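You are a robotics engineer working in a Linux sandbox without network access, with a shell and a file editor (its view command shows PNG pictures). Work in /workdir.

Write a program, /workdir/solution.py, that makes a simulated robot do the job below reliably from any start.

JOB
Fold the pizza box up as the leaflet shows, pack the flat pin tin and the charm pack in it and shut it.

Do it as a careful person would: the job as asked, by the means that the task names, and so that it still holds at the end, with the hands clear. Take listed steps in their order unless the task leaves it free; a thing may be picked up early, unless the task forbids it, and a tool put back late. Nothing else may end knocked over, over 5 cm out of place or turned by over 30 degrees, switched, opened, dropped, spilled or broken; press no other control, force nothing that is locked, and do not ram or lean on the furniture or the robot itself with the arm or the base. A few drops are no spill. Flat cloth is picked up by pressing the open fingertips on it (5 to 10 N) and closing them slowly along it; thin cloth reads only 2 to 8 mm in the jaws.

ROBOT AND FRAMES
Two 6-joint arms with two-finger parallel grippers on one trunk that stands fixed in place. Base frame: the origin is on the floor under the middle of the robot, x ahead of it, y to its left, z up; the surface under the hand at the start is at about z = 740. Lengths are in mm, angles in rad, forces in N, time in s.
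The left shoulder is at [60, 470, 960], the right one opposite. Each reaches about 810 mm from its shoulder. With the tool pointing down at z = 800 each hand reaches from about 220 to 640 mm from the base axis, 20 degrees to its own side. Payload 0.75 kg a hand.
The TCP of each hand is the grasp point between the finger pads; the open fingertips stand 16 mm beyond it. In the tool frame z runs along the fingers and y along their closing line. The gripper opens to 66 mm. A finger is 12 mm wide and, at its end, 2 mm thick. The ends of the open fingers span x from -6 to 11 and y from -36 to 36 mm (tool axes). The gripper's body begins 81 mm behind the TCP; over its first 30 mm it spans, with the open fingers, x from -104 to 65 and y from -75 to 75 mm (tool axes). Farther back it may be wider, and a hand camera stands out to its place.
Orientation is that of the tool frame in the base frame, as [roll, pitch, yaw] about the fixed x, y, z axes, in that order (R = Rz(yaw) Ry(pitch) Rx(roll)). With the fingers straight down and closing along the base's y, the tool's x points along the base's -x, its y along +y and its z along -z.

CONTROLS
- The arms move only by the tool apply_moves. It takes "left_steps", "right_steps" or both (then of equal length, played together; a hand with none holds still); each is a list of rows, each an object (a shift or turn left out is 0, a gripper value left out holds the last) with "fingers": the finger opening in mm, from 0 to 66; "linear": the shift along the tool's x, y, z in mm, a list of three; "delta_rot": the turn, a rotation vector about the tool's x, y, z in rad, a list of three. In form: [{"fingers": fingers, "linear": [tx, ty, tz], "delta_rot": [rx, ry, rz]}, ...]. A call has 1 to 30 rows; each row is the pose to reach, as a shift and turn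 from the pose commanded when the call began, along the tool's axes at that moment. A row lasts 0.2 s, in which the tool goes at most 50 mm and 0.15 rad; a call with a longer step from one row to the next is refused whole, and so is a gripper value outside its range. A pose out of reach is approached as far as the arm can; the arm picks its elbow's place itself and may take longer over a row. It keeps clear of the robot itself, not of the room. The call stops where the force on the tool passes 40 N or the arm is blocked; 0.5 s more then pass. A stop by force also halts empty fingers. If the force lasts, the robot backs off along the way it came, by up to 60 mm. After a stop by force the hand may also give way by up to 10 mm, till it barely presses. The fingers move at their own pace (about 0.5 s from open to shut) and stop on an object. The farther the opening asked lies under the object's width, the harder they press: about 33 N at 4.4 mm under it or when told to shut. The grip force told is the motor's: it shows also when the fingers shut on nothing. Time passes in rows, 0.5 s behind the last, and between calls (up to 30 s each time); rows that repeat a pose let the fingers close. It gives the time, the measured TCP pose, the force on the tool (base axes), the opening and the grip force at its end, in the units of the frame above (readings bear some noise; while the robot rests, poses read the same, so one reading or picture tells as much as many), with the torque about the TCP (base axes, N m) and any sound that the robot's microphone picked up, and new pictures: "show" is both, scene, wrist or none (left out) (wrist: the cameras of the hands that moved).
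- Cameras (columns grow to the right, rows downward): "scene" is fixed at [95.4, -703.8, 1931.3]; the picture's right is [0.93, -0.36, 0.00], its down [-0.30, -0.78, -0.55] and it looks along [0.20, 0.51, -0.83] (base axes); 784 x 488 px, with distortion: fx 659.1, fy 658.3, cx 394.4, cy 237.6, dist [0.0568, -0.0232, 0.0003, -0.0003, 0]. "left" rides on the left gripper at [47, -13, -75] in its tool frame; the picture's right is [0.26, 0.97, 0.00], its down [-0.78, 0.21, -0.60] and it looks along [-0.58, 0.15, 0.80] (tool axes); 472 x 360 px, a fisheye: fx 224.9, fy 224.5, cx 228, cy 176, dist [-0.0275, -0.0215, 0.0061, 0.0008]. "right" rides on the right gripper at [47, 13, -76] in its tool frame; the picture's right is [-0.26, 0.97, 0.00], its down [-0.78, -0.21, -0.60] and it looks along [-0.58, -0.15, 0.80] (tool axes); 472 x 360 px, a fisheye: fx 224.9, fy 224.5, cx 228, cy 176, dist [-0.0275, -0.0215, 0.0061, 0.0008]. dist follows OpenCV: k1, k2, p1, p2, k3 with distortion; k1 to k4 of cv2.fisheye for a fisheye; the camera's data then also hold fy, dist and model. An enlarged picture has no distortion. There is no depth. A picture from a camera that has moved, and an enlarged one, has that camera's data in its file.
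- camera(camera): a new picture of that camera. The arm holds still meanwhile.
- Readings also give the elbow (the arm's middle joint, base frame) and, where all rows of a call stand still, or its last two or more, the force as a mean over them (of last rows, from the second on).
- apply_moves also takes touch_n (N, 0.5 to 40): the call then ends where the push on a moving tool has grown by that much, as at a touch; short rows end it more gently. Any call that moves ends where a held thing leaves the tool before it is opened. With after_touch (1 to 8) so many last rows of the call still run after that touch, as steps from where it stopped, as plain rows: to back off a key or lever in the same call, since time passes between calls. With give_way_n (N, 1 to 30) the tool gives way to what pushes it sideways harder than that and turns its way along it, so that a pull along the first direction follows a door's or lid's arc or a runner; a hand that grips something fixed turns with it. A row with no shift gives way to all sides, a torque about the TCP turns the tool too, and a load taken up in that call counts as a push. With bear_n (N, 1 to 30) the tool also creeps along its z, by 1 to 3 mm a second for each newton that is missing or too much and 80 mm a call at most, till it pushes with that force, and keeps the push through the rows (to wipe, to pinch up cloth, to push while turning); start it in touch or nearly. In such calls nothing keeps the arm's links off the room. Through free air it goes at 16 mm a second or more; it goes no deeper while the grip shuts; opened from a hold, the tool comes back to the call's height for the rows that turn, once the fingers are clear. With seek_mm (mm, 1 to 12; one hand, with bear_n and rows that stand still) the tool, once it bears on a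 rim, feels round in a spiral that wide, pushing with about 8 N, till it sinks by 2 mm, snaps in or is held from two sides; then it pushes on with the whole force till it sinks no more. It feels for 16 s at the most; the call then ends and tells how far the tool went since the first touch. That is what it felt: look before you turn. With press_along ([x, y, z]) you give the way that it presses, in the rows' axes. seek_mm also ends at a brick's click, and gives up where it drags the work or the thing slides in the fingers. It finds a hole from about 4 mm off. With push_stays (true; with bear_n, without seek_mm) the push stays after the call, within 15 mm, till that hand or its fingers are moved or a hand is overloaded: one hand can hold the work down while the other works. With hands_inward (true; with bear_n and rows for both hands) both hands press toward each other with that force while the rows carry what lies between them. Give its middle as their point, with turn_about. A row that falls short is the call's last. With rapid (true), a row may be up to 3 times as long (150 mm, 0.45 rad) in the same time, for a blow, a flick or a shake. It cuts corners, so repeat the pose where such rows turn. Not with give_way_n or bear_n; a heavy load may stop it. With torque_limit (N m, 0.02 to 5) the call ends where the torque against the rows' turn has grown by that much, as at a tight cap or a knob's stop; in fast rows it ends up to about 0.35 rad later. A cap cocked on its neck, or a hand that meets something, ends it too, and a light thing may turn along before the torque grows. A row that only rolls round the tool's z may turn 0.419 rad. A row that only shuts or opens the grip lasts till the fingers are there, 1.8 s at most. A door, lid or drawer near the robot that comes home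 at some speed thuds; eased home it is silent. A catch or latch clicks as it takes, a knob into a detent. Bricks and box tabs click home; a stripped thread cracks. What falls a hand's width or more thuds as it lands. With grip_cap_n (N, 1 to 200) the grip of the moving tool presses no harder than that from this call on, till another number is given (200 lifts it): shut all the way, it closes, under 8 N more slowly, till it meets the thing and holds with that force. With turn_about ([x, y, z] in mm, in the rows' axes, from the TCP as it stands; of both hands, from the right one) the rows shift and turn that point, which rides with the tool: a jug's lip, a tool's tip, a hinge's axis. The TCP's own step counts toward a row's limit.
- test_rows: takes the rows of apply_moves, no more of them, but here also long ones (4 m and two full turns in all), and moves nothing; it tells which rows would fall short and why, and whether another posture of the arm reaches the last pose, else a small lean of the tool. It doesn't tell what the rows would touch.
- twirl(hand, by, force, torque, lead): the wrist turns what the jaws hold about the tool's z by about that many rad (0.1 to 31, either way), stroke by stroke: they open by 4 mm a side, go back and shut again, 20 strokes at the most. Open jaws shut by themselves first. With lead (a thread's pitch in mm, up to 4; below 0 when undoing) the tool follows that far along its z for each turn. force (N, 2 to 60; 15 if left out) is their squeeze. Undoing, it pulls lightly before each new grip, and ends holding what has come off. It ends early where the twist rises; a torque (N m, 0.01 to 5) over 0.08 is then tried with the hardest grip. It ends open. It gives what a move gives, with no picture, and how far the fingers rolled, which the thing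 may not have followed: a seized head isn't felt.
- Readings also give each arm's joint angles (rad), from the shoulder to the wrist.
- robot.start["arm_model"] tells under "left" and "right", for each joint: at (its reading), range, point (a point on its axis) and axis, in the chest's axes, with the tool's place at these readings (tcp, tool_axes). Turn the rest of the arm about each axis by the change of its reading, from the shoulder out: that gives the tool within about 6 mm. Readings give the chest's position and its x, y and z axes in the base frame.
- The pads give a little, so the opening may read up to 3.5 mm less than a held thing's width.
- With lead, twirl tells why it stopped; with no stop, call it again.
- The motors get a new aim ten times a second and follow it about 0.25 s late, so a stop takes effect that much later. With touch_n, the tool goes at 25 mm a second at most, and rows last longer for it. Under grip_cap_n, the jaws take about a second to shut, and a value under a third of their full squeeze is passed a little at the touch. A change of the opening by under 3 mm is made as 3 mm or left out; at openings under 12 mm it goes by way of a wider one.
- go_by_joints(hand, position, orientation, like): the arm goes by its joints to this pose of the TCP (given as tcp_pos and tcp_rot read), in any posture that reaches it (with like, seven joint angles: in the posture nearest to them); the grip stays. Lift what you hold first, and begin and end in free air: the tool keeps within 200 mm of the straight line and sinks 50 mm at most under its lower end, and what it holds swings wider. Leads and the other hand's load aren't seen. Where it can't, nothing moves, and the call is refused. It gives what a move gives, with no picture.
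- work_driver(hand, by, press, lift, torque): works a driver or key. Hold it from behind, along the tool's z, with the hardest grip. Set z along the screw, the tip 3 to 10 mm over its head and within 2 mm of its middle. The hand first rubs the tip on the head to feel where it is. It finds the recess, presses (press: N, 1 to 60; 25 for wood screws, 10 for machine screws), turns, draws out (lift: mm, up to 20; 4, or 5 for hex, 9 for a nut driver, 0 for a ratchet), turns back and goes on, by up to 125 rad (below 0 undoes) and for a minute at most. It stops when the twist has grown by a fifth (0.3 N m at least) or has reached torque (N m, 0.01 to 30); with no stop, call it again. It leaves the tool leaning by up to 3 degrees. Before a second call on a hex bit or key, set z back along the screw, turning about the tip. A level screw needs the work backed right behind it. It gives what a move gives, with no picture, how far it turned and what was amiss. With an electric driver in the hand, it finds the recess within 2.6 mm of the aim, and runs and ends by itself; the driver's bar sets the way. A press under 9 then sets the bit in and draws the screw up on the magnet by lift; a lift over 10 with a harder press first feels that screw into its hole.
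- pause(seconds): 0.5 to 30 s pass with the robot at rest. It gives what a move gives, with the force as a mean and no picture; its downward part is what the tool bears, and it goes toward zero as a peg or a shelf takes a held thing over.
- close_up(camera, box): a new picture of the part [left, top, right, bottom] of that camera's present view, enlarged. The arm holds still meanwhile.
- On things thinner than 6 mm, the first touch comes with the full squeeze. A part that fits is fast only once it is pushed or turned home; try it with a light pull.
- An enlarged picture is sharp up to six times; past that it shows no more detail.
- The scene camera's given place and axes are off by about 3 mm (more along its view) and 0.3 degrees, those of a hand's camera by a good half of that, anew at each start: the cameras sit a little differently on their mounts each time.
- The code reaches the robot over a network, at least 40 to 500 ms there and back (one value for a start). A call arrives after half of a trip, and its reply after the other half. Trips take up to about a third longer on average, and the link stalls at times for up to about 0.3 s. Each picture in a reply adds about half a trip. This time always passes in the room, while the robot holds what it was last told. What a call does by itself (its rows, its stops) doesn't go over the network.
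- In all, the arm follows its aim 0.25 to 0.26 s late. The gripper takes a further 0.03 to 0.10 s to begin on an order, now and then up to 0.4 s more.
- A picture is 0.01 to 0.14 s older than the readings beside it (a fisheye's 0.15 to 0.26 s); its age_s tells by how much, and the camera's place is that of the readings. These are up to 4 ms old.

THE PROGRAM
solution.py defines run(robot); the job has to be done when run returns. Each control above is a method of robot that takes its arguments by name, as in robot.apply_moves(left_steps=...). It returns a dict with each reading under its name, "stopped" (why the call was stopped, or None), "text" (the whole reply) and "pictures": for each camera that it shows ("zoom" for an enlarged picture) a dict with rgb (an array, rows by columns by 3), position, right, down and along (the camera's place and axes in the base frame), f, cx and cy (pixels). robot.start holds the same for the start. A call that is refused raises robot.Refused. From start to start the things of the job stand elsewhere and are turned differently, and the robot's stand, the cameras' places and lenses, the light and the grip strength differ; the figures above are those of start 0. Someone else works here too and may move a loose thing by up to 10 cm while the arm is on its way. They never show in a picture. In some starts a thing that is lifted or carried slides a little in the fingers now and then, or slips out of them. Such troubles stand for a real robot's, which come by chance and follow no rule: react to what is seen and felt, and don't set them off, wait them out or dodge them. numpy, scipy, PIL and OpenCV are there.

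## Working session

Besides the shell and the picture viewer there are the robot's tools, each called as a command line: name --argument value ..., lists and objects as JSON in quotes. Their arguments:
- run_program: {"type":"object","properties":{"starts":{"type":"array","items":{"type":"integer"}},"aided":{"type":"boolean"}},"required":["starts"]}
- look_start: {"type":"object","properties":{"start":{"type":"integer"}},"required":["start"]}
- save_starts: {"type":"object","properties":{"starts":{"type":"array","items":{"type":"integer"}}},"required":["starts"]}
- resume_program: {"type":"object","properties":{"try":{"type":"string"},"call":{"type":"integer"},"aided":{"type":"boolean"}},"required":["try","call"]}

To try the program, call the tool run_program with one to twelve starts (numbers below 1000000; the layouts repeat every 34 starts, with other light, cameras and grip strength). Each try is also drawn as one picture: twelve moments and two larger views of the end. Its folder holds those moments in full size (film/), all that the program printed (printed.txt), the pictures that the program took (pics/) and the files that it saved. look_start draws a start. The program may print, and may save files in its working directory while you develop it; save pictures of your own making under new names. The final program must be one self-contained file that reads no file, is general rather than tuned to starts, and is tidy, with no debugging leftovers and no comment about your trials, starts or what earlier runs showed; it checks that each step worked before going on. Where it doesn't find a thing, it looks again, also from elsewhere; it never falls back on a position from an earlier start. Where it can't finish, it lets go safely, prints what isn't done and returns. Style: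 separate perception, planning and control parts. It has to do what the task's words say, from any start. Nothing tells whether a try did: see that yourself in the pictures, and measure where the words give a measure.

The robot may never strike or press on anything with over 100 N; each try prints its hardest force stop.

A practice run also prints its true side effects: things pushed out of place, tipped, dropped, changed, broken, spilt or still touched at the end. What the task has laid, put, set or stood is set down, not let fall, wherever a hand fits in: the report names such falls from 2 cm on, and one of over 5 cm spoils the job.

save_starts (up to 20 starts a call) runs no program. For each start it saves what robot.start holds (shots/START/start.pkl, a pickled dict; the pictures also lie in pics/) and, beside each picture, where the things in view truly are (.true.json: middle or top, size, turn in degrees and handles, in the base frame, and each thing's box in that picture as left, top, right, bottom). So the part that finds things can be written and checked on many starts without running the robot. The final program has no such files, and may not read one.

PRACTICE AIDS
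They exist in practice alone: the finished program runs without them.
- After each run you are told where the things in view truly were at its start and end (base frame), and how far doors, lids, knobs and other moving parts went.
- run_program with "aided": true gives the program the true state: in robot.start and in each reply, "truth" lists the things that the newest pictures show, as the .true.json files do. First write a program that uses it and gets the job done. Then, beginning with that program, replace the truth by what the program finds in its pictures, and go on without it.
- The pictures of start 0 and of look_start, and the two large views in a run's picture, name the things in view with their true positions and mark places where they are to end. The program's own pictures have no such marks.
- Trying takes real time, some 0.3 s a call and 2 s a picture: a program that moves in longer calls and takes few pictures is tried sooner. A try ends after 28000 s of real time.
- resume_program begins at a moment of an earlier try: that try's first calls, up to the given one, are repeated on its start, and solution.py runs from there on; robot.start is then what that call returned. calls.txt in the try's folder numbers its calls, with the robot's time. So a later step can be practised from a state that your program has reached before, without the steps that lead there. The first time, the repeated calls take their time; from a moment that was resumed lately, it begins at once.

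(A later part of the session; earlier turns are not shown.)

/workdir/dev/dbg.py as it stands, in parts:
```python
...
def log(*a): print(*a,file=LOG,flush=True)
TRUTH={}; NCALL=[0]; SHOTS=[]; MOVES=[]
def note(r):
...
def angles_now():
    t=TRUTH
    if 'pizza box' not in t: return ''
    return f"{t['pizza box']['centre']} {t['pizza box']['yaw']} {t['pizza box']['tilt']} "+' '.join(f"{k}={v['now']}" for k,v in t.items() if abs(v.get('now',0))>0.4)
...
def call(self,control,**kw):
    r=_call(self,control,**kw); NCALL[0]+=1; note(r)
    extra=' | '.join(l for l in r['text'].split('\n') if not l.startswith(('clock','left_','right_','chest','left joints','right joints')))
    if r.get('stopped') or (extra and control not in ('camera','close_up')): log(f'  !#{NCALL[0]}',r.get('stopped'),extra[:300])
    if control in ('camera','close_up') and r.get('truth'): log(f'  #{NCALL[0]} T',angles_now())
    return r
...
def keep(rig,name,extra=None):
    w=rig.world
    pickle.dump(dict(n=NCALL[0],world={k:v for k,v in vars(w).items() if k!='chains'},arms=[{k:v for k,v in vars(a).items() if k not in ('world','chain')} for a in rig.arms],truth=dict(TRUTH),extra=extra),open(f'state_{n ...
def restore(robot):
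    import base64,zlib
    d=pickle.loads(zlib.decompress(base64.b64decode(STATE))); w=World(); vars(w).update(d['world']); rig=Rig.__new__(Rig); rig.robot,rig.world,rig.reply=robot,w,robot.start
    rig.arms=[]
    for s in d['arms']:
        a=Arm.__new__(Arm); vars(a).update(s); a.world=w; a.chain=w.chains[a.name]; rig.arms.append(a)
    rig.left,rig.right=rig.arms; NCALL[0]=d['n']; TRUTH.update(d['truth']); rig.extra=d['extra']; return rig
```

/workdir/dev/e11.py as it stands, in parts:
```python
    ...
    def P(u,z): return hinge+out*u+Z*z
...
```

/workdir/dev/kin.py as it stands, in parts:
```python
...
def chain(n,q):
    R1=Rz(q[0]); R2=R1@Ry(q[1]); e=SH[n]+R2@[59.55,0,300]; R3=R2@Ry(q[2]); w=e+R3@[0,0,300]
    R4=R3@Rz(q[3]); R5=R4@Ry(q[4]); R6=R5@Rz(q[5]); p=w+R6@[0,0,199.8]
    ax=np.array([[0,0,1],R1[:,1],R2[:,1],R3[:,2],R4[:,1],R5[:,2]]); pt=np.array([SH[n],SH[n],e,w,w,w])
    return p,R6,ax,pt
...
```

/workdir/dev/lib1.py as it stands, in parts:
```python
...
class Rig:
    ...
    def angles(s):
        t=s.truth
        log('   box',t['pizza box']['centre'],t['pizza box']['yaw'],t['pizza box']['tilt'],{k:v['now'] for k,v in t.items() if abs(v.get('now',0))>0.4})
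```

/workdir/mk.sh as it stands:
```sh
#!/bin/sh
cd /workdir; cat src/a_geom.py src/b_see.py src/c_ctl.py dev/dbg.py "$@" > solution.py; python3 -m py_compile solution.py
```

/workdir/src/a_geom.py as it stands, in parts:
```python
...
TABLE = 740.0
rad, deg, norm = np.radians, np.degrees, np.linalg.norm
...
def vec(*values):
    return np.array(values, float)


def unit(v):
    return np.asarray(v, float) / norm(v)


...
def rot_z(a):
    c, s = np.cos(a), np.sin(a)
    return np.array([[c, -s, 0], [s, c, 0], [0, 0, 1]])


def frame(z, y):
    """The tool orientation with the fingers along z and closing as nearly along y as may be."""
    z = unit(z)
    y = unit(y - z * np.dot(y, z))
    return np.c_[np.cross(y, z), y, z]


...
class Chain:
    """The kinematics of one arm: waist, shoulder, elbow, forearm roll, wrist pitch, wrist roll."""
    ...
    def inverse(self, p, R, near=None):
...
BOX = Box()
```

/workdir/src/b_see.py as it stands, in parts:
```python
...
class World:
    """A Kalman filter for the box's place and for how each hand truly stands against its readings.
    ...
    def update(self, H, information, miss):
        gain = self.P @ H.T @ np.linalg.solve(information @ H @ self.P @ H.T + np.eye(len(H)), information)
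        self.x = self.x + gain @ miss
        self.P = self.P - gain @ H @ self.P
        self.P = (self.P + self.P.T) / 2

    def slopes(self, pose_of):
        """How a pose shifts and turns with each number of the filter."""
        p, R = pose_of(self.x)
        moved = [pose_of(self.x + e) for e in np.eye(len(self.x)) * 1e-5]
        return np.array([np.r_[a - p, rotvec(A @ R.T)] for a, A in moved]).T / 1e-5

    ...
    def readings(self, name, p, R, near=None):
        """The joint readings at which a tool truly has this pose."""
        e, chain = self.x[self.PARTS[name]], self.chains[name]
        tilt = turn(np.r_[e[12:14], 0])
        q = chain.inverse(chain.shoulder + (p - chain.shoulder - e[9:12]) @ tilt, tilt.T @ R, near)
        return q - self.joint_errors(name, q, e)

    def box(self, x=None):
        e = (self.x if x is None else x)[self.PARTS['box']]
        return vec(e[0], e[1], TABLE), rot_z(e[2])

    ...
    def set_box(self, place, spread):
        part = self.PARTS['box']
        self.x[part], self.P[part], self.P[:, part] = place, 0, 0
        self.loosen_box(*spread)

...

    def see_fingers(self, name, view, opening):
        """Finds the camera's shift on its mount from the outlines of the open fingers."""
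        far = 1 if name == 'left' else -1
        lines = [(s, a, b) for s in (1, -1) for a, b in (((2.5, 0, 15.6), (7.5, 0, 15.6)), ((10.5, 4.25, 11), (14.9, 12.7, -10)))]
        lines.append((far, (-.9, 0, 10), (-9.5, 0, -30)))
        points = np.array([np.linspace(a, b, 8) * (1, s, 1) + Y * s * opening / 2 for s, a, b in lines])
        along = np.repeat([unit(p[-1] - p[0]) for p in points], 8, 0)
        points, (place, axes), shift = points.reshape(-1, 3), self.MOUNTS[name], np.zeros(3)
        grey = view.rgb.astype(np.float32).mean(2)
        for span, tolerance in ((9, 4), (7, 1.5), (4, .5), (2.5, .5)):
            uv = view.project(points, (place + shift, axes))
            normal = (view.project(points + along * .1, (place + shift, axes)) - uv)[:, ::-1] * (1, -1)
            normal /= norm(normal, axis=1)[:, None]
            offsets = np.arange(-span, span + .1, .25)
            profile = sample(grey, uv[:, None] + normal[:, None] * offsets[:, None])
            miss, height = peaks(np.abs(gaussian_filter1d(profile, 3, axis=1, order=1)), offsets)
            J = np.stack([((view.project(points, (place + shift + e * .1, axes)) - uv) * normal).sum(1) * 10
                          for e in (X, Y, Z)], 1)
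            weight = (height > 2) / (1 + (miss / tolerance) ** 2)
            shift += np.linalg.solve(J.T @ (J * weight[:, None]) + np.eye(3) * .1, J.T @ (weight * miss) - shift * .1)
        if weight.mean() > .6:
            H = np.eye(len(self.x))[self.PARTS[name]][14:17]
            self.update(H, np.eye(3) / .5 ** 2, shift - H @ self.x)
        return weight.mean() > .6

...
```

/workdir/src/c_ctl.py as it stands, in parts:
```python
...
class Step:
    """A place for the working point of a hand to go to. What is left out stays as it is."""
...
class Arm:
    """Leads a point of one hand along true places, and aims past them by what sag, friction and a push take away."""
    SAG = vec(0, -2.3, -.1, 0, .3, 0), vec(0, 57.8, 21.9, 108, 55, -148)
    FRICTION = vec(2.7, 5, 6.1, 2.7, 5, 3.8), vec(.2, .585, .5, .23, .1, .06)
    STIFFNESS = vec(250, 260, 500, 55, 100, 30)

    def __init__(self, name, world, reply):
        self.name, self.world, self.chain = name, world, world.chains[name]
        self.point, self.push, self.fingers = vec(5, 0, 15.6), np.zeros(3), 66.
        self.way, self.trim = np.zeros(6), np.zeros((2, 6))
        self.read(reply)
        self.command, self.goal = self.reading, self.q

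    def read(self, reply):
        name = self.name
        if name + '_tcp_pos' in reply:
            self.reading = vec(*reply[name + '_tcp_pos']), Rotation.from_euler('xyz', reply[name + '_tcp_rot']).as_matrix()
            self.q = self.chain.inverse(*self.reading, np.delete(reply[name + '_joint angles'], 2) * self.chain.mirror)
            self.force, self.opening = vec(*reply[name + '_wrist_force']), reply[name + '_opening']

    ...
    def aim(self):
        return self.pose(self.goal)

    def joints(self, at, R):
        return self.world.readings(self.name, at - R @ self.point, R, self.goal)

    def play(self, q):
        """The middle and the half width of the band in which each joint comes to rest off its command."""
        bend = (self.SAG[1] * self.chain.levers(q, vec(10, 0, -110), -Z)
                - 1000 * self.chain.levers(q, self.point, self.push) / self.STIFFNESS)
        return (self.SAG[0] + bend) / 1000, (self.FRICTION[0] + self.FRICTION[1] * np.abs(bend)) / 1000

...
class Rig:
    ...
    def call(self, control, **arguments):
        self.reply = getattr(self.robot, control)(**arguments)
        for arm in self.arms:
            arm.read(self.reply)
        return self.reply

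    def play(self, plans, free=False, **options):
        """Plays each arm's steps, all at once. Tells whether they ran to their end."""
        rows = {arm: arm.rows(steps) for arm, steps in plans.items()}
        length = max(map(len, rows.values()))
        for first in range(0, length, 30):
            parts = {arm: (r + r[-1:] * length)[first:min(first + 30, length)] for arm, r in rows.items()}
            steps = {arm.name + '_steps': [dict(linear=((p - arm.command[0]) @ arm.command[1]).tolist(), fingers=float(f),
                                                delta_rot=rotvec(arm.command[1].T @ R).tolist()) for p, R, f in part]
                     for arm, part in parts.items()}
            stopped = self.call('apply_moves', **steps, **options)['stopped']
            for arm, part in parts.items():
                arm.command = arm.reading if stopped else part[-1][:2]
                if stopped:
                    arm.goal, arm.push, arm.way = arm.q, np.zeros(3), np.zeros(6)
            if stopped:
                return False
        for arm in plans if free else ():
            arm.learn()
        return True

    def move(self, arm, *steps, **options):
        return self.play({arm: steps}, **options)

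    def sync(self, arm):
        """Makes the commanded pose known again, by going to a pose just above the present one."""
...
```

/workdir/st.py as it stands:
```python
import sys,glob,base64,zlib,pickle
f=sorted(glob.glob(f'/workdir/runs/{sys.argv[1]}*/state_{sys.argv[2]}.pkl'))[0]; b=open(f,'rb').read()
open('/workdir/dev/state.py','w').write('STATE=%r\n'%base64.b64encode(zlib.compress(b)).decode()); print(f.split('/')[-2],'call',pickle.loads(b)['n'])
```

```bash
cd /workdir && cat >> dev/dbg.py <<'E'
def tname(n):
    s={'+':'left ','-':'right '}.get(n[-1],''); n=n.rstrip('+-')
    return s+{'wing':'lid wing','flap':'lid flap','base':'pizza box'}.get(n,n)
FRESH={}
def true_state(things):
    ang={n:rad(TRUTH[tname(n)]['now']) for n in BOX.parent if tname(n) in TRUTH}
    poses=BOX.poses(ang); A=[];C=[]
    for n in BOX.names:
        if tname(n) in things:
            ol=BOX.outline[n]; c=np.r_[(ol.min(0)+ol.max(0))/2,1.5]; A.append((poses[n][0]@c+poses[n][1])[:2]); C.append(things[tname(n)]['centre'][:2])
    A=np.array(A); C=np.array(C,float); a=A-A.mean(0); c=C-C.mean(0)
    yaw=np.arctan2((a[:,0]*c[:,1]-a[:,1]*c[:,0]).sum(),(a*c).sum())
    return np.r_[C.mean(0)-rot_z(yaw)[:2,:2]@A.mean(0),yaw],ang
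def sense(rig,*arms,zoom_at=None):
    w=rig.world
    r=rig.call('camera',camera='scene'); things={x['name'].replace('pizza box ',''):x for x in r['truth']}
    shots=[]
    for a in arms:
        r=rig.call('camera',camera=a.name); things.update({x['name'].replace('pizza box ',''):x for x in r['truth']}); shots.append((a,r['pictures'][a.name]))
    pose,ang=true_state(things)
    for a,pic in shots: SHOTS.append(dict(n=NCALL[0],hand=a.name,pic=pic,q=a.q,x=w.x.copy(),P=w.P.copy(),pose=pose,angles=ang,opening=a.opening,qs={b.name:b.q for b in rig.arms}))
    w.set_box(pose,(.4,.1)); w.angles=ang
    log('   sensed',pose[:2],round(deg(pose[2]),2))
E
cat > dev/f1.py <<'E'
def tip(side,opening,x=5.): return vec(x,side*opening/2,15.6)
def fits(arm,poses,margin=12):
    for at,R,point in poses:
        p=at-R@point
        if norm(p-R[:,2]*Chain.HAND-arm.chain.shoulder)>605-margin: return False
        q=arm.chain.inverse(p,R)
        if (q<Chain.LOW+.1).any() or (q>Chain.HIGH-.1).any(): return False
    return True
class Crease:
    WIDTH={'side':49.5,'wing':40.7,'flap':40.5}
    def __init__(self,world,name,along):
        o,B=world.box(); out=BOX.out[name]; self.out=B@out; self.axis=np.cross(self.out,Z)
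        self.origin=o+B@(BOX.pivot[name]*(1,1,0)+np.abs(np.cross(out,Z))*along); self.width=self.WIDTH[name.rstrip('+-')]
    def at(self,p): return self.origin+self.out*p[0]+Z*p[1]
    def face(self,a,r=None):
        r=self.width if r is None else r; a=rad(a)
        return vec(r*np.cos(a)+1.5*np.sin(a),1.5+r*np.sin(a)-1.5*np.cos(a))
    def tool(self,t,lean,flip):
        c=self.out*np.cos(rad(t))+Z*np.sin(rad(t)); z=self.out*np.sin(rad(t))-Z*np.cos(rad(t))
        return frame(z*np.cos(rad(lean))+self.axis*np.sin(rad(lean)),c*flip)
def stroke(cr,a0,a1,tmax=48):
    """(angle, inner tip, tilt, opening)"""
    E=cr.face(a0); d=min(63-E[0],42) if a0>1 else 66-E[0]; I=vec(-d,3); s=max(E[1]-3,0) if a0>1 else 0; out=[]
    for a in np.linspace(a0,a1,int((a1-a0)/3)+2):
        v=cr.face(a)-I; t=deg(np.arctan2(v[1],v[0])-np.arcsin(min(1,s/norm(v))))
        if a-t>60 or (out and out[-1][0]-out[-1][2]>60): t=max(out[-1][2],a-85)
        elif t>tmax: break
        if t<=tmax: g=v@vec(np.cos(rad(t)),np.sin(rad(t))); J=I
        else:
            r=d*np.cos(rad(90-tmax)); J=I-vec(min(14,(a-85-tmax)*.7),0); v=cr.face(a,r)-J; t=deg(np.arctan2(v[1],v[0])); g=norm(v)
        out.append((a,J,t,g))
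    return out
def fold_pass(rig,arm,name,along,target,N=20,cap=16,excess=7):
    w=rig.world; cr=Crease(w,name,along); a0=deg(w.angles.get(name,0)); path=stroke(cr,a0,target)
    u=unit((cr.origin-arm.chain.shoulder)*(1,1,0)); sgn=np.sign(u@cr.axis); flip=1 if cr.tool(0,0,1)[:,0]@u<0 else -1
    for lean_ in sgn*np.arange(0,50,5):
        x=5. if lean_==0 else 9.
        if fits(arm,[(cr.at(I),cr.tool(t,lean_,flip),tip(-flip,g,x)) for a,I,t,g in path]): break
    def step(I,t,g,**k): return Step(cr.at(I),cr.tool(t,lean_,flip),point=tip(-flip,g,x),**k)
    log(f'-- {name} from {a0:.0f} to {path[-1][0]:.0f} lean {lean_} d {-path[0][1][0]:.0f} tilt {path[-1][2]:.0f}')
    a,I,t,g=path[0]
    if a0<=1:
        def outer(u,z,t,**k): return Step(cr.at((u,z)),cr.tool(t,lean_,flip),point=tip(flip,66,x),**k)
        W=cr.width
        rig.move(arm,outer(W+6,70,-7,fingers=66),outer(W+6,10,-7,pace=15),outer(W+6,0,-7,pace=4),Step(push=-2*Z),outer(W-1.5,0,-7,pace=3,push=-2*Z-2*cr.out),tag='edge')
        rig.move(arm,step(I+(-1.5,0),-3.3,66,pace=3,push=-2*Z),Step(push=-N*Z),tag='press')
        shift=vec(-1.5,0)
    else:
        rig.move(arm,step(I+(8,70),0,66,fingers=66),step(I+(8,5),0,66,pace=15),step(I+(-2,4),0,66,pace=5),step(I+(-2,0),0,66,pace=4),Step(push=-N*Z),tag='press')
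        shift=vec(-2,0)
    steps=[step(I+shift,t,g,fingers=max(g-excess,0),wait=3*(i==0),push=-Z*N*np.clip((150-a)/20,0,1)) for i,(a,I,t,g) in enumerate(path)]
    rig.move(arm,*steps,grip_cap_n=cap,tag='fold'); r=rig.call('camera',camera=arm.name)
    rest=.6*(path[-1][0]-18)
    back=[p for p in path[::-3] if p[0]>=rest]
    a,I,t,g=back[-1]
    rig.move(arm,*[step(I+shift,t,g,fingers=g-2,push=-Z*8*np.clip((150-a)/20,0,1)) for a,I,t,g in back],tag='back')
    E=cr.face(rest-8); out_=vec(E[0]+6-66,8)
    rig.move(arm,step(I+shift,t,66,fingers=66,push=0*Z,wait=2),step(out_,0,66,pace=10),step(out_+(0,70),0,66,pace=25),tag='off')
def drag(rig,arm,goal):
    w=rig.world; o,B=w.box(); spot=vec(-20,-70,0); A=frame(-Z,X); A=A if A[:,0]@Y<0 else frame(-Z,-X)
    arm.point=vec(5,0,15.6); to=vec(*goal,TABLE)+spot
    rig.move(arm,Step(o+B@spot+50*Z,B@A,fingers=66),Step(o+B@spot+10*Z,pace=15),Step(o+B@spot+3*Z,pace=4),Step(push=-8*Z),tag='press')
    u=unit(to-o-B@spot)
    rig.move(arm,Step(push=-8*Z+3*u),Step(to+3*Z,A,pace=12),Step(push=0*Z),Step(to+60*Z,pace=15),tag='drag')
E
cat > dev/e12.py <<'E'
def run(robot):
    rig=restore(robot); L,R=rig.arms; w=rig.world
    rig.move(L,Step(vec(300,300,950),frame(-Z,Y)))
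    drag(rig,R,(400,-100)); sense(rig,R); keep(rig,'placed')
    for name in ('side+','side-'):
        for i in range(3):
            fold_pass(rig,R,name,-30,136); sense(rig,R)
        keep(rig,name)
E
cat > /tmp/t.py <<'E'
exec(open('/workdir/src/a_geom.py').read()); exec(open('/workdir/src/b_see.py').read()); exec(open('/workdir/src/c_ctl.py').read()); exec(open('/workdir/dev/f1.py').read())
np.set_printoptions(precision=1,suppress=True)
w=World()
for name,t in (('side+',136),('wing+',172)):
    cr=Crease(w,name,0); a0=0
    for i in range(4):
        p=stroke(cr,a0,t); print(name,round(a0),p[0][1],[(round(a),round(t),round(g)) for a,I,t,g in p[::4]+p[-1:]]); a0=.6*(p[-1][0]-18)
E
python3 /tmp/t.py; ./mk.sh dev/state.py dev/f1.py dev/e12.py
```

```text
side+ 0 [-16.5   3. ] [(0, -3, 66), (12, 6, 66), (24, 15, 65), (35, 24, 63), (47, 33, 61), (59, 43, 59), (65, 48, 58)]
side+ 28 [-18.7   3. ] [(28, 0, 63), (40, 8, 61), (52, 17, 59), (64, 25, 56), (76, 34, 52), (88, 43, 48), (94, 47, 46)]
side+ 46 [-27.3   3. ] [(46, 0, 63), (57, 6, 59), (69, 13, 55), (81, 16, 48), (92, 16, 39), (104, 19, 31), (116, 31, 29), (127, 42, 25), (136, 41, 21)]Traceback (most recent call last):
  File "/tmp/t.py", line 7, in <module>
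    p=stroke(cr,a0,t); print(name,round(a0),p[0][1],[(round(a),round(t),round(g)) for a,I,t,g in p[::4]+p[-1:]]); a0=.6*(p[-1][0]-18)
  File "<string>", line 26, in stroke
IndexError: list index out of range
```

```bash
cd /workdir && sed -i 's/t=max(out\[-1\]\[2\],a-85)/t=max(out[-1][2] if out else 0,a-85)/' dev/f1.py && sed -i 's/-30,136/-30,133/' dev/e12.py && sed -i 's/136/133/' /tmp/t.py && python3 /tmp/t.py; ./mk.sh dev/state.py dev/f1.py dev/e12.py
```

```text
side+ 0 [-16.5   3. ] [(0, -3, 66), (12, 6, 66), (24, 15, 65), (35, 24, 63), (47, 33, 61), (59, 43, 59), (65, 48, 58)]
side+ 28 [-18.7   3. ] [(28, 0, 63), (40, 8, 61), (52, 17, 59), (64, 25, 56), (76, 34, 52), (88, 43, 48), (94, 47, 46)]
side+ 46 [-27.3   3. ] [(46, 0, 63), (57, 6, 59), (69, 13, 55), (81, 16, 48), (92, 16, 39), (104, 19, 31), (116, 31, 29), (127, 42, 25), (133, 48, 23)]
side+ 69 [-42.   3.] [(69, 0, 61), (81, 0, 52), (92, 7, 47), (104, 19, 45), (116, 31, 41), (127, 42, 36), (133, 48, 33)]
wing+ 0 [-25.3   3. ] [(0, -3, 66), (12, 5, 66), (24, 12, 65), (36, 19, 63), (47, 27, 61), (59, 35, 58), (71, 43, 54), (77, 47, 52)]
wing+ 35 [-29.   3.] [(35, 0, 63), (47, 6, 60), (59, 12, 57), (71, 18, 53), (83, 24, 48), (95, 24, 41), (107, 24, 33), (119, 34, 28), (130, 45, 24), (142, 34, 23), (154, 21, 26), (166, 13, 23), (172, 8, 22)]
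wing+ 92 [-42.   3.] [(92, 7, 46), (104, 19, 44), (116, 31, 40), (128, 43, 35), (140, 40, 31), (151, 28, 32), (163, 19, 28), (172, 10, 26)]
wing+ 92 [-42.   3.] [(92, 7, 46), (104, 19, 44), (116, 31, 40), (128, 43, 35), (140, 40, 31), (151, 28, 32), (163, 19, 28), (172, 10, 26)]
```

resume_program --try "019_start22" --call 16 --aided true

```text
start 22: the program ran to its end; ended at 162 s after 53 calls; force stops 0; side effects: none; picture: runs/022_start22/film.png
truly, at the start (base frame, mm): pizza box middle [440.0, -40.0, 741.0], turned -180.0 degrees; flat pin tin middle [493.0, 300.0, 756.0], turned -125.0 degrees; pizza box inside top [440.0, -42.0, 743.0], turned -180.0 degrees; charm pack middle [574.0, 252.0, 756.0], turned -116.0 degrees; pizza box inner wall middle [440.0, 136.0, 741.0], turned to 0.0 degrees (shut 90.0, open 0.0); notions board middle [533.0, 276.0, 744.0], turned -121.0 degrees; pizza box wall top middle [440.0, 109.0, 741.0], turned to -0.0 degrees (shut 90.0, open 0.0); pizza box right side middle [324.0, -40.0, 741.0], turned to 0.0 degrees (shut 90.0, open 0.0); pizza box right back ear middle [324.0, -161.0, 741.0], turned to 0.0 degrees (shut 90.0, open 0.0); pizza box front wall middle [440.0, 81.0, 741.0], turned to -0.0 degrees (shut 90.0, open 0.0); pizza box back wall middle [440.0, -162.0, 741.0], turned to -0.0 degrees (shut 90.0, open 0.0); pizza box right front ear middle [324.0, 82.0, 741.0], turned to -0.0 degrees (shut 90.0, open 0.0); pizza box left front ear middle [556.0, 82.0, 741.0], turned to -0.0 degrees (shut 90.0, open 0.0); pizza box right lid wing middle [334.0, -281.0, 741.0], turned to 0.0 degrees (shut 90.0, open 0.0); pizza box lid middle [440.0, -278.0, 741.0], turned to 0.0 degrees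 (shut 90.0, open 0.0); pizza box left side middle [556.0, -40.0, 741.0], turned to 0.0 degrees (shut 90.0, open 0.0)
truly, at the end (base frame, mm): pizza box middle [409.0, -80.0, 742.0], turned -177.0 degrees; flat pin tin middle [493.0, 300.0, 756.0], turned -125.0 degrees; pizza box inside top [409.0, -82.0, 743.0], turned -177.0 degrees; charm pack middle [574.0, 252.0, 756.0], turned -116.0 degrees; pizza box right side middle [293.0, -87.0, 742.0], turned to 0.0 degrees (shut 90.0, open 0.0); pizza box right back ear middle [299.0, -207.0, 742.0], turned to 0.0 degrees (shut 90.0, open 0.0); pizza box back wall middle [415.0, -201.0, 741.0], turned to -0.0 degrees (shut 90.0, open 0.0); pizza box right front ear middle [286.0, 36.0, 742.0], turned to 0.0 degrees (shut 90.0, open 0.0); pizza box front wall middle [402.0, 41.0, 742.0], turned to 0.1 degrees (shut 90.0, open 0.0); pizza box wall top middle [400.0, 69.0, 742.0], turned to 0.0 degrees (shut 90.0, open 0.0); pizza box right lid wing middle [316.0, -326.0, 742.0], turned to 0.0 degrees (shut 90.0, open 0.0); pizza box left side middle [525.0, -74.0, 742.0], turned to 0.0 degrees (shut 90.0, open 0.0); pizza box lid middle [421.0, -317.0, 741.0], turned to 0.0 degrees (shut 90.0, open 0.0); pizza box left back ear middle [531.0, -195.0, 742.0], turned to 0.0 degrees (shut 90.0, open 0.0); pizza box inner wall middle [399.0, 96.0, 742.0], turned to 0.0 degrees (shut 90.0, open 0.0); notions board middle [533.0, 276.0, 744.0], turned -121.0 degrees
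truly, parts that move: pizza box inner wall turns from 90 (shut) to 0 (open) degrees: 0 at the start, 0 to 0 on the way, 0 at the end; pizza box wall top turns from 90 (shut) to 0 (open) degrees: -0 at the start, -0 to -0 on the way, 0 at the end; pizza box right side turns from 90 (shut) to 0 (open) degrees: 0 at the start, 0 to 0 on the way, 0 at the end; pizza box right back ear turns from 90 (shut) to 0 (open) degrees: 0 at the start, 0 to 0 on the way, 0 at the end; pizza box front wall turns from 90 (shut) to 0 (open) degrees: -0 at the start, -0 to 0.1 on the way, 0.1 at the end; pizza box back wall turns from 90 (shut) to 0 (open) degrees: -0 at the start, -0 to -0 on the way, -0 at the end; pizza box right front ear turns from 90 (shut) to 0 (open) degrees: -0 at the start, -0 to -0 on the way, 0 at the end; pizza box left front ear turns from 90 (shut) to 0 (open) degrees: -0 at the start, -0 to -0 on the way, 0 at the end
```

```bash
cd /workdir && cat runs/022*/log.txt | cut -c1-170
```

```text
#17 l  aim [-140.   340.2  210. ] err [0.5 0.2 0.9] rot [ 0.1 -0.1 -0.2] F [ 7.4 -6.8  0.2] o 66.0
#18 r press aim [-20. -70.   3.] err [-0.4 -1.5  1.3] rot [-0.1 -0.1 -0. ] F [-0.7 -1.6 14.8] o 66.0
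#19 r drag aim [ -60.1 -129.9   60. ] err [ 0.6 -0.1  0.4] rot [-0.   0.   0.3] F [-3.  -1.1 -7.9] o 66.0
  #20 T [410.0, -79.0, 742.0] -177.0 0 
  #21 T [410.0, -79.0, 742.0] -177.0 0 
   sensed [410.2 -79.8] 3.08
== state placed at call 21
-- side+ from 0 to 65 lean -10.0 d 16 tilt 48
  !#22 None right hand out of reach, approached as far as the arm can: row 9 (row 9: joint 2 at its end (1 is at the shoulder); short by 8.0 mm and 0.0 rad)
#22 r edge aim [139.5 -30.    0. ] err [ 5.5 -1.9 16.4] rot [ 0.2 -0.3  0.2] F [5.4 3.1 3. ] o 66.0
#23 r press aim [ 73.5 -30.    3. ] err [ 5.  -7.5  2. ] rot [-1.3 -0.1  0.5] F [ 6.8  6.9 17.6] o 64.8
#24 r fold aim [ 73.5 -30.    3. ] err [ 6.  -9.3  0.9] rot [-0.3  1.1 -1.1] F [ 6.5  4.8 19.4] o 50.4
  #25 T [407.0, -81.0, 741.0] -177.0 0 
#26 r back aim [ 73.5 -30.    3. ] err [ 4.  -8.9  1.3] rot [-1.2  0.7 -0.1] F [-13.7 -10.4  12.5] o 61.9
#27 r off aim [ 78.5 -30.   78. ] err [ 6.3 -8.  -3. ] rot [-1.2  1.1 -0.5] F [-3.3 -1.4 -5.9] o 66.0
  #28 T [409.0, -80.0, 742.0] -177.0 0 
  #29 T [409.0, -80.0, 742.0] -177.0 0 
   sensed [408.5 -80.4] 2.97
-- side+ from 0 to 65 lean -10.0 d 16 tilt 48
  !#30 None right hand out of reach, approached as far as the arm can: row 2 (row 2: joint 2 at its end (1 is at the shoulder); short by 5.0 mm and 0.035 rad)
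#30 r edge aim [139.5 -30.    0. ] err [12.4 -8.  70.6] rot [-0.8 -0.4 -0.5] F [-12.3  -8.    1.2] o 66.0
#31 r press aim [ 73.5 -30.    3. ] err [  4.9 -24.9  29. ] rot [-4.1  2.  -0.1] F [17.8 11.5 -1. ] o 66.0
#32 r fold aim [ 73.5 -30.    3. ] err [ -3.7 -27.6  18. ] rot [-4.1  3.8 -1.1] F [ 6.5  5.8 -3.5] o 49.9
  #33 T [409.0, -80.0, 742.0] -177.0 0 
#34 r back aim [ 73.5 -30.    3. ] err [  6.6 -20.   46.1] rot [-2.8  1.3 -1. ] F [-14.9 -10.6   0. ] o 61.9
#35 r off aim [ 78.5 -30.   78. ] err [ 16.6 -11.8  59.8] rot [-1.4 -0.1 -1.3] F [-7.7 -4.9 -5.9] o 66.0
  #36 T [409.0, -80.0, 742.0] -177.0 0 
  #37 T [409.0, -80.0, 742.0] -177.0 0 
   sensed [408.5 -80.4] 2.97
-- side+ from 0 to 65 lean -10.0 d 16 tilt 48
  !#38 None right hand out of reach, approached as far as the arm can: row 1 (row 1: the arm is stretched; short by 7.0 mm and 0.035 rad)
#38 r edge aim [139.5 -30.    0. ] err [ 21.6 -12.6 148.9] rot [-0.6 -6.3 -1.2] F [2.8 1.1 3.5] o 66.0
#39 r press aim [ 73.5 -30.    3. ] err [ 16.7 -26.1  95.5] rot [-4.2 -3.6 -1.3] F [21.2 14.4  0.2] o 66.0
#40 r fold aim [ 73.5 -30.    3. ] err [ 10.5 -31.6  86.7] rot [-4.2 -1.8 -2.3] F [ 6.7  8.3 -1.8] o 49.9
  #41 T [409.0, -80.0, 742.0] -177.0 0 
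#42 r back aim [ 73.5 -30.    3. ] err [ 19.2 -23.4 117.3] rot [-2.6 -4.6 -1.8] F [-14.4 -10.8  -0.8] o 61.0
#43 r off aim [ 78.5 -30.   78. ] err [ 19.8 -14.5 151.6] rot [-0.1 -7.7 -2.3] F [-11.9  -9.9  -3.4] o 66.0
  #44 T [409.0, -80.0, 742.0] -177.0 0 
  #45 T [409.0, -80.0, 742.0] -177.0 0 
   sensed [408.4 -80.5] 2.97
== state side+ at call 45
-- side- from 0 to 65 lean 0.0 d 16 tilt 48
#46 r edge aim [-139.5  -30.     0. ] err [ 23.9 -15.2 105.1] rot [-2.  -4.9 -2. ] F [ -7.5 -10.6  -0.6] o 66.0
#47 r press aim [-73.5 -30.    3. ] err [ 18.6 -20.5 101. ] rot [-2.8 -3.7 -2.6] F [0.9 3.4 4.5] o 66.0
#48 r fold aim [-73.5 -30.    3. ] err [ 22.2 -20.5  97.5] rot [-2.9 -5.5 -1.9] F [-17.3 -13.8   0.3] o 49.9
  #49 T [409.0, -80.0, 742.0] -177.0 0 
#50 r back aim [-73.5 -30.    3. ] err [ 21.6 -16.3 102.2] rot [-2.6 -4.  -1.5] F [12.  12.5 -1.9] o 61.9
#51 r off aim [-78.5 -30.   78. ] err [ 17.7  -9.  110.9] rot [-1.8 -5.3 -1.8] F [-0.3 -2.1 -7. ] o 66.0
  #52 T [409.0, -80.0, 742.0] -177.0 0 
  #53 T [409.0, -80.0, 742.0] -177.0 0 
   sensed [408.8 -80.3] 3.21
-- side- from 0 to 65 lean 0.0 d 16 tilt 48
#54 r edge aim [-139.5  -30.     0. ] err [ 24.4 -15.  105.2] rot [-2.2 -5.  -1.6] F [ -6.9 -10.8   0. ] o 66.0
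#55 r press aim [-73.5 -30.    3. ] err [ 19.  -20.1 100.7] rot [-3.  -3.8 -2.3] F [-1.5 -0.9  2.3] o 66.0
#56 r fold aim [-73.5 -30.    3. ] err [ 22.3 -20.4  97.3] rot [-2.9 -5.2 -1.9] F [-17.5 -14.7   0.5] o 49.9
  #57 T [409.0, -80.0, 742.0] -177.0 0 
#58 r back aim [-73.5 -30.    3. ] err [ 21.4 -16.3 101.6] rot [-2.8 -4.4 -1.7] F [11.7 12.4 -1.8] o 61.9
#59 r off aim [-78.5 -30.   78. ] err [ 18.6  -8.6 111. ] rot [-2.  -5.2 -1.8] F [-1.7 -2.2 -6.8] o 66.0
  #60 T [409.0, -80.0, 742.0] -177.0 0 
  #61 T [409.0, -80.0, 742.0] -177.0 0 
   sensed [408.8 -80.3] 3.21
-- side- from 0 to 65 lean 0.0 d 16 tilt 48
#62 r edge aim [-139.5  -30.     0. ] err [ 24.1 -14.5 104.7] rot [-2.1 -5.  -1.6] F [ -8.  -10.7  -0.7] o 66.0
#63 r press aim [-73.5 -30.    3. ] err [ 18.4 -19.4 101.2] rot [-3.  -3.9 -2.1] F [1.5 3.9 3.9] o 66.0
#64 r fold aim [-73.5 -30.    3. ] err [ 21.9 -21.4  97.2] rot [-2.9 -5.2 -1.9] F [-17.2 -12.5   0.6] o 49.9
  #65 T [409.0, -80.0, 742.0] -177.0 0 
#66 r back aim [-73.5 -30.    3. ] err [ 21.6 -16.3 101.9] rot [-2.5 -3.9 -1.6] F [13.3 12.7 -2. ] o 60.8
#67 r off aim [-78.5 -30.   78. ] err [ 17.1  -9.3 110. ] rot [-1.9 -5.3 -1.8] F [ 0.  -1.1 -7.3] o 65.8
  #68 T [409.0, -80.0, 742.0] -177.0 0 
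  #69 T [409.0, -80.0, 742.0] -177.0 0 
   sensed [408.8 -80.3] 3.21
== state side- at call 69
```

```bash
cd /workdir && python3 - <<'E'
s=open('src/c_ctl.py').read()
s=s.replace('''    def play(self, q):''','''    def reaches(self, steps):
        """Whether the arm gets through these steps with room to spare in all joints."""
        (at, R), point, q = self.aim(), self.point, self.goal
        for step in steps:
            at, R, point = (old if new is None else new for old, new in ((at, step.at), (R, step.R), (point, step.point)))
            q = self.world.readings(self.name, at - R @ point, R, q)
            if (q < self.LEAST).any() or (q > self.MOST).any():
                return False
        return True

    def play(self, q):''')
s=s.replace('''    STIFFNESS = vec(250, 260, 500, 55, 100, 30)
''','''    STIFFNESS = vec(250, 260, 500, 55, 100, 30)
    LEAST, MOST = Chain.LOW + vec(.1, .1, .7, .1, .1, .1), Chain.HIGH - .08
''')
s=s.replace('''            stopped = self.call('apply_moves', **steps, **options)['stopped']
''','''            reply = self.call('apply_moves', **steps, **options)
            stopped = reply['stopped'] or 'out of reach' in reply['text']
''')
open('src/c_ctl.py','w').write(s)
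s=open('dev/f1.py').read()
a=s.index('def fits'); b=s.index('class Crease'); s=s[:a]+s[b:]
a=s.index('def fold_pass')
s=s[:a]+'''def leaning(arm,plan,leans=range(0,50,5)):
    for lean_ in leans:
        parts=plan(lean_)
        if arm.reaches([s for p in parts for s in p]): log('   lean',lean_); return parts
    raise RuntimeError('out of reach')
def fold_pass(rig,arm,name,along,target,N=20,cap=16,excess=7):
    w=rig.world; cr=Crease(w,name,along); a0=deg(w.angles.get(name,0)); path=stroke(cr,a0,target)
    u=unit((cr.origin-arm.chain.shoulder)*(1,1,0)); sgn=np.sign(u@cr.axis); flip=1 if cr.tool(0,0,1)[:,0]@u<0 else -1
    log(f'-- {name} from {a0:.0f} to {path[-1][0]:.0f} d {-path[0][1][0]:.0f} tilt {path[-1][2]:.0f}')
    def plan(lean_):
        x=5. if lean_==0 else 9.
        def step(I,t,g,side=-1,**k): return Step(cr.at(I),cr.tool(t,sgn*lean_,flip),point=tip(side*flip,g,x),**k)
        a,I,t,g=path[0]; W=cr.width; shift=vec(-1.5,0)
        if a0<=1:
            press=[step((W+6,40),-6,66,1,fingers=66),step((W+6,10),-6,66,1,pace=15),step((W+6,0),-6,66,1,pace=4),Step(push=-2*Z),step((W-1.5,0),-6,66,1,pace=3,push=-2*Z-2*cr.out),
                   step(I+shift,-3.3,66,pace=3,push=-2*Z),Step(push=-N*Z)]
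        else:
            press=[step(I+(8,60),10,66,fingers=66),step(I+(8,5),0,66,pace=15),step(I+shift+(0,4),0,66,pace=5),step(I+shift,0,66,pace=4),Step(push=-N*Z)]
        fold=[step(I+shift,t,g,fingers=max(g-excess,0),wait=3*(i==0),push=-Z*N*np.clip((150-a)/20,0,1)) for i,(a,I,t,g) in enumerate(path)]
        rest=.6*(path[-1][0]-18)
        back=[p for p in path[::-3] if p[0]>=rest]
        a,I,t,g=back[-1]; off=vec(cr.face(rest-8)[0]+6-66,8)
        back=[step(I+shift,t,g,fingers=g-2,push=-Z*8*np.clip((150-a)/20,0,1)) for a,I,t,g in back]
        back+=[step(I+shift,t,66,fingers=66,push=0*Z,wait=2),step(off,0,66,pace=10),step(off+(0,55),10,66,pace=25)]
        return press,fold,back
    press,fold,back=leaning(arm,plan)
    rig.move(arm,*press,tag='press')
    rig.move(arm,*fold,grip_cap_n=cap,tag='fold'); r=rig.call('camera',camera=arm.name)
    rig.move(arm,*back,tag='back')
def drag(rig,arm,goal,N=15):
    w=rig.world; o,B=w.box(); spot=vec(-20,-70,0); A=frame(-Z,X); A=A if A[:,0]@Y<0 else frame(-Z,-X)
    arm.point=vec(5,0,15.6); to=vec(*goal,TABLE)+spot
    rig.move(arm,Step(o+B@spot+50*Z,B@A,fingers=66),Step(o+B@spot+10*Z,pace=15),Step(o+B@spot+3*Z,pace=4),Step(push=-N*Z),tag='press')
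    u=unit(to-o-B@spot)
    rig.move(arm,Step(push=-N*Z+N*.4*u),Step(to+3*Z,A,pace=12),tag='drag')
    rig.move(arm,Step(push=0*Z),Step(to+60*Z,pace=15),tag='up')
'''
open('dev/f1.py','w').write(s)
E
./mk.sh dev/state.py dev/f1.py dev/e12.py
```

```text
(no output)
```

resume_program --try "019_start22" --call 16 --aided true

```text
start 22: the program ran to its end; ended at 151 s after 42 calls; force stops 0; side effects: none; picture: runs/023_start22/film.png
truly, at the start (base frame, mm): pizza box middle [440.0, -40.0, 741.0], turned -180.0 degrees; flat pin tin middle [493.0, 300.0, 756.0], turned -125.0 degrees; pizza box inside top [440.0, -42.0, 743.0], turned -180.0 degrees; charm pack middle [574.0, 252.0, 756.0], turned -116.0 degrees; pizza box inner wall middle [440.0, 136.0, 741.0], turned to 0.0 degrees (shut 90.0, open 0.0); notions board middle [533.0, 276.0, 744.0], turned -121.0 degrees; pizza box wall top middle [440.0, 109.0, 741.0], turned to -0.0 degrees (shut 90.0, open 0.0); pizza box right side middle [324.0, -40.0, 741.0], turned to 0.0 degrees (shut 90.0, open 0.0); pizza box right back ear middle [324.0, -161.0, 741.0], turned to 0.0 degrees (shut 90.0, open 0.0); pizza box front wall middle [440.0, 81.0, 741.0], turned to -0.0 degrees (shut 90.0, open 0.0); pizza box back wall middle [440.0, -162.0, 741.0], turned to -0.0 degrees (shut 90.0, open 0.0); pizza box right front ear middle [324.0, 82.0, 741.0], turned to -0.0 degrees (shut 90.0, open 0.0); pizza box left front ear middle [556.0, 82.0, 741.0], turned to -0.0 degrees (shut 90.0, open 0.0); pizza box right lid wing middle [334.0, -281.0, 741.0], turned to 0.0 degrees (shut 90.0, open 0.0); pizza box lid middle [440.0, -278.0, 741.0], turned to 0.0 degrees (shut 90.0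, open 0.0); pizza box left side middle [556.0, -40.0, 741.0], turned to 0.0 degrees (shut 90.0, open 0.0)
truly, at the end (base frame, mm): pizza box middle [448.0, -88.0, 742.0], turned 179.0 degrees; flat pin tin middle [493.0, 300.0, 756.0], turned -125.0 degrees; pizza box inside top [448.0, -90.0, 743.0], turned 179.0 degrees; charm pack middle [574.0, 252.0, 756.0], turned -116.0 degrees; pizza box right side middle [335.0, -87.0, 754.0], turned to 29.7 degrees (shut 90.0, open 0.0); pizza box right back ear middle [334.0, -208.0, 754.0], turned to 0.0 degrees (shut 90.0, open 0.0); pizza box right front ear middle [336.0, 36.0, 754.0], turned to 0.0 degrees (shut 90.0, open 0.0); pizza box back wall middle [446.0, -209.0, 742.0], turned to 0.0 degrees (shut 90.0, open 0.0); pizza box front wall middle [449.0, 33.0, 742.0], turned to 0.0 degrees (shut 90.0, open 0.0); pizza box wall top middle [449.0, 61.0, 742.0], turned to -0.0 degrees (shut 90.0, open 0.0); pizza box right lid wing middle [339.0, -328.0, 742.0], turned to 0.0 degrees (shut 90.0, open 0.0); pizza box inner wall middle [450.0, 88.0, 742.0], turned to -0.0 degrees (shut 90.0, open 0.0); pizza box left side middle [564.0, -89.0, 742.0], turned to 0.1 degrees (shut 90.0, open 0.0); pizza box lid middle [445.0, -325.0, 742.0], turned to -0.0 degrees (shut 90.0, open 0.0); pizza box left back ear middle [562.0, -210.0, 742.0], turned to 0.1 degrees (shut 90.0, open 0.0); pizza box left front ear middle [565.0, 33.0, 742.0], turned to 0.0 degrees (shut 90.0, open 0.0)
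truly, parts that move: pizza box inner wall turns from 90 (shut) to 0 (open) degrees: 0 at the start, 0 to 0 on the way, -0 at the end; pizza box wall top turns from 90 (shut) to 0 (open) degrees: -0 at the start, -0 to -0 on the way, -0 at the end; pizza box right side turns from 90 (shut) to 0 (open) degrees: 0 at the start, 0 to 61.2 on the way, 29.7 at the end; pizza box right back ear turns from 90 (shut) to 0 (open) degrees: 0 at the start, 0 to 0 on the way, 0 at the end; pizza box front wall turns from 90 (shut) to 0 (open) degrees: -0 at the start, -0 to 0.1 on the way, 0 at the end; pizza box back wall turns from 90 (shut) to 0 (open) degrees: -0 at the start, -0 to -0 on the way, 0 at the end; pizza box right front ear turns from 90 (shut) to 0 (open) degrees: -0 at the start, -0 to -0 on the way, 0 at the end; pizza box left front ear turns from 90 (shut) to 0 (open) degrees: -0 at the start, -0 to -0 on the way, 0 at the end
```

```bash
cd /workdir && cat runs/023*/log.txt | cut -c1-170 | awk '!(/ T / && p ~ / T /) {print} {p=$0}'
```

```text
#17 l  aim [-140.   340.2  210. ] err [0.5 0.2 0.9] rot [ 0.1 -0.1 -0.2] F [ 7.4 -6.8  0.2] o 66.0
#18 r press aim [-20. -70.   3.] err [-2.  -2.1  1.3] rot [-0.4 -0.  -0.1] F [-8.3 -8.2 15.5] o 65.8
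#19 r drag aim [ -60.1 -129.9    3. ] err [0.9 1.  1.1] rot [-0.  -0.1  1. ] F [10.6 13.3  9.3] o 66.0
#20 r up aim [ -60.1 -129.9   60. ] err [ 0.7  0.  -0.2] rot [-0.3  0.1  0.4] F [-2.2 -1.7 -7.2] o 66.0
  #21 T [411.0, -89.0, 742.0] 180.0 0 
   sensed [410.9 -89.4] -0.12
== state placed at call 22
-- side+ from 0 to 65 d 16 tilt 48
   lean 15
#23 r press aim [ 73.5 -30.    3. ] err [ 2.7 -1.9  1. ] rot [-0.6 -1.   0.3] F [12.2  7.5 14.8] o 65.7
#24 r fold aim [ 73.5 -30.    3. ] err [ 2.2 -1.3  1.3] rot [ 0.8  0.5 -0.8] F [ 6.4  3.6 18.3] o 50.7
  #25 T [410.0, -90.0, 741.0] 180.0 0 
#26 r back aim [ 78.5 -30.   63. ] err [-0.1  0.8  1.9] rot [ 0.4 -0.1 -0.1] F [16.6 10.9 -3. ] o 65.5
  #27 T [410.0, -89.0, 742.0] -180.0 0 
   sensed [409.7 -89. ] 0.2
-- side+ from 0 to 65 d 16 tilt 48
   lean 15
#29 r press aim [ 73.5 -30.    3. ] err [ 2.1 -1.8  1.1] rot [-0.3 -1.   0.4] F [12.7  8.  14.1] o 65.2
#30 r fold aim [ 73.5 -30.    3. ] err [ 2.  -1.2  0.8] rot [ 0.7  0.2 -0.7] F [ 6.9  2.5 17. ] o 49.6
  #31 T [409.0, -90.0, 741.0] -180.0 0 
#32 r back aim [ 78.5 -30.   63. ] err [1.4 0.2 1.9] rot [ 0.  -0.1 -0.1] F [17.2 11.1 -3.2] o 66.0
  #33 T [409.0, -89.0, 742.0] -179.0 0 
   sensed [408.6 -88.9] 0.6
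-- side+ from 0 to 65 d 16 tilt 48
   lean 15
#35 r press aim [ 73.5 -30.    3. ] err [ 2.8 -1.6  0.8] rot [-0.3 -1.   0.3] F [10.3  6.6 12.6] o 66.0
#36 r fold aim [ 73.5 -30.    3. ] err [ 1.6 -1.4  0.5] rot [ 0.7  0.6 -0.6] F [ 6.6  2.9 17.7] o 49.4
  #37 T [408.0, -90.0, 741.0] -179.0 0 
#38 r back aim [ 78.5 -30.   63. ] err [ 0.8 -0.7  0.8] rot [ 0.3 -0.2  0.2] F [17.4 10.5 -2.7] o 65.8
  #39 T [408.0, -89.0, 742.0] -179.0 0 
   sensed [407.5 -88.7] 1.04
== state side+ at call 40
-- side- from 0 to 65 d 16 tilt 48
   lean 0
#41 r press aim [-73.5 -30.    3. ] err [-6.3  0.5  0.8] rot [-0.4  0.7  0. ] F [-12.5 -10.7  24. ] o 64.5
#42 r fold aim [-73.5 -30.    3. ] err [-3.2  0.  -1.3] rot [-0.5 -0.1  0.5] F [-17.6 -12.2  19.6] o 47.9
  #43 T [408.0, -88.0, 741.0] -179.0 0 right side=0.8
#44 r back aim [-78.5 -30.   63. ] err [-0.6 -0.5  0.4] rot [-0.2  0.1  0.3] F [-2.5 -2.4 -7.1] o 65.5
  #45 T [413.0, -88.0, 742.0] -179.0 0 right side=0.8
   sensed [413.2 -88.1] 0.95
-- side- from 1 to 62 d 16 tilt 46
   lean 0
#47 r press aim [-73.5 -30.    3. ] err [-4.9  0.6  1. ] rot [-0.2  0.7  0.4] F [-6.5 -6.8 22.8] o 66.0
  !#48 stopped in row 25 (right hand): the held thing left the tool; the commanded pose is now the measured one stopped in row 25 (right hand): the held thing left the to
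#48 r fold aim [-77.4 -29.9   1.9] err [0. 0. 0.] rot [0. 0. 0.] F [5.2 4.6 4.1] o 49.0
  #49 T [422.0, -88.0, 741.0] -180.0 0 right side=21.3
#50 r back aim [-78.9 -30.   63. ] err [3.  3.4 9.9] rot [ 0.9 -1.4  0.4] F [-1.7 -1.4 -7.9] o 66.0
  #51 T [427.0, -87.0, 742.0] 180.0 0 right side=21.3
   sensed [426.7 -87.6] 0.0
-- side- from 21 to 83 d 16 tilt 47
   lean 0
#53 r press aim [-73.7 -30.    3. ] err [2.9 2.3 1.2] rot [ 0.5 -0.9  0.3] F [1.1 3.4 5.9] o 65.8
  !#54 stopped in row 25 (right hand): the held thing left the tool; the commanded pose is now the measured one stopped in row 25 (right hand): the held thing left the to
#54 r fold aim [-70.7 -29.5   3.3] err [0. 0. 0.] rot [0. 0. 0.] F [0.  0.6 1.9] o 43.9
  #55 T [446.0, -88.0, 741.0] 180.0 0 right side=61.2
#56 r back aim [-74.7 -30.   63. ] err [ 3.2  2.3 10.7] rot [ 1.1 -1.3  0.1] F [-2.7 -1.5 -8. ] o 66.0
  #57 T [448.0, -88.0, 742.0] 179.0 0 right side=29.7
   sensed [447.8 -88.3] -0.51
== state side- at call 58
```

```bash
cd /workdir && python3 - <<'E'
s=open('src/b_see.py').read()
s=s.replace('''    def see_fingers(self''','''    def feel(self, name, q, point, height):
        """Learns from a point of the tool that rests at a known height."""
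        def place(x=None):
            p, R = self.tool(name, q, x)
            return p + R @ point, R
        miss = height - place()[0][2:]
        if abs(miss[0]) < 4:
            self.update(self.slopes(place)[2:3], np.eye(1) / .25 ** 2, miss)

    def see_fingers(self''')
open('src/b_see.py','w').write(s)
s=open('dev/f1.py').read()
a=s.index('def fold_pass'); b=s.index('def drag')
s=s[:a]+'''def fold_pass(rig,arm,name,along,target,N=24,cap=19,excess=14,watch=False):
    w=rig.world; cr=Crease(w,name,along); a0=deg(w.angles.get(name,0)); a0=a0 if a0>4 else 0; path=stroke(cr,a0,target)
    if a0>15: N,cap,excess=20,14,6
    u=unit((cr.origin-arm.chain.shoulder)*(1,1,0)); sgn=np.sign(u@cr.axis); flip=1 if cr.tool(0,0,1)[:,0]@u<0 else -1
    log(f'-- {name} from {a0:.0f} to {path[-1][0]:.0f} d {-path[0][1][0]:.0f} tilt {path[-1][2]:.0f}')
    def plan(lean_):
        x=5. if lean_==0 else 10.
        def step(I,t,g,side=-1,**k): return Step(cr.at(I),cr.tool(t,sgn*lean_,flip),point=tip(side*flip,g,x),**k)
        a,I,t,g=path[0]; W=cr.width
        if a0==0:
            meet=[step((W+6,40),-6,66,1,fingers=66),step((W+6,8),-6,66,1,pace=15),step((W+6,0),-6,66,1,pace=4),Step(push=-1.5*Z),step((W-4,0),-6,66,1,pace=3,push=-1.5*Z-3*cr.out)]
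            press=[step((W,0),-3.3,66,1,pace=3,push=-2*Z),step(I,-3.3,66,push=-N*Z)]
        else:
            meet=[step(I+(11,60),10,66,fingers=66),step(I+(11,5),0,66,pace=15),step(I+(-5,4),0,66,pace=5)]
            press=[step(I+(-3,0),0,66,pace=4),Step(push=-N*Z)]
        fold=[step(I,t,g,fingers=max(g-excess,0),wait=4*(i==0),push=-Z*N*np.clip((150-a)/20,0,1)) for i,(a,I,t,g) in enumerate(path)]
        rest=.6*(path[-1][0]-18)
        back=[p for p in path[::-3] if p[0]>=rest]
        a,I,t,g=back[-1]; off=vec(cr.face(rest-8)[0]+6-66,8)
        back=[step(I,t,g,fingers=g-2,push=-Z*8*np.clip((150-a)/20,0,1)) for a,I,t,g in back]
        back+=[step(I,t,66,fingers=66,push=0*Z,wait=2),step(off,0,66,pace=10),step(off+(0,55),10,66,pace=25)]
        return meet,press,fold,back
    for lean_ in range(0,50,5):
        parts=plan(lean_)
        if arm.reaches(sum(parts,[])): break
    rig.move(arm,*parts[0],tag=f'meet lean {lean_}')
    got=(arm.pose()[0]-cr.origin)@cr.out-(cr.width if a0==0 else path[0][1][0]-3)
    cr.origin=cr.origin+cr.out*got+cr.axis*((arm.pose()[0]-cr.origin)@cr.axis); meet,press,fold,back=plan(lean_)
    rig.move(arm,*press,tag=f'press {got:.1f}')
    w.feel(arm.name,arm.q,arm.point,TABLE+3)
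    if watch:
        rig.call('camera',camera=arm.name)
        for i,j in ((0,1),(1,3),(3,7),(7,13),(13,99)):
            ok=rig.move(arm,*fold[i:j],grip_cap_n=cap,tag=f'fold {path[:j][-1][0]:.0f}'); rig.call('camera',camera=arm.name)
            if not ok: break
    else:
        ok=rig.move(arm,*fold,grip_cap_n=cap,tag='fold'); rig.call('camera',camera=arm.name)
    if ok: ok=rig.move(arm,*back,tag='back')
    if not ok:
        rig.move(arm,Step(fingers=66,wait=2)); rig.sync(arm); rig.move(arm,back[-1],tag='recover')
'''+s[b:]
open('dev/f1.py','w').write(s)
s=open('dev/dbg.py').read()
s=s.replace("""    if control in ('camera','close_up') and r.get('truth'): log(f'  #{NCALL[0]} T',angles_now())""","""    if control in ('camera','close_up') and r.get('truth') and angles_now()!=LAST[0]: LAST[0]=angles_now(); log(f'  #{NCALL[0]} T',LAST[0])""").replace("TRUTH={};","TRUTH={}; LAST=[''];")
s=s.replace("    log('   sensed',pose[:2],round(deg(pose[2]),2))\n","")
open('dev/dbg.py','w').write(s)
E
cat > dev/e13.py <<'E'
def run(robot):
    rig=restore(robot); L,R=rig.arms; w=rig.world
    for name in ('side+','side-'):
        for i in range(3):
            fold_pass(rig,R,name,-50,133,watch=i==0); sense(rig,R)
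        keep(rig,name)
E
python3 st.py 023 placed; ./mk.sh dev/state.py dev/f1.py dev/e13.py
```

```text
023_start22 call 22
```

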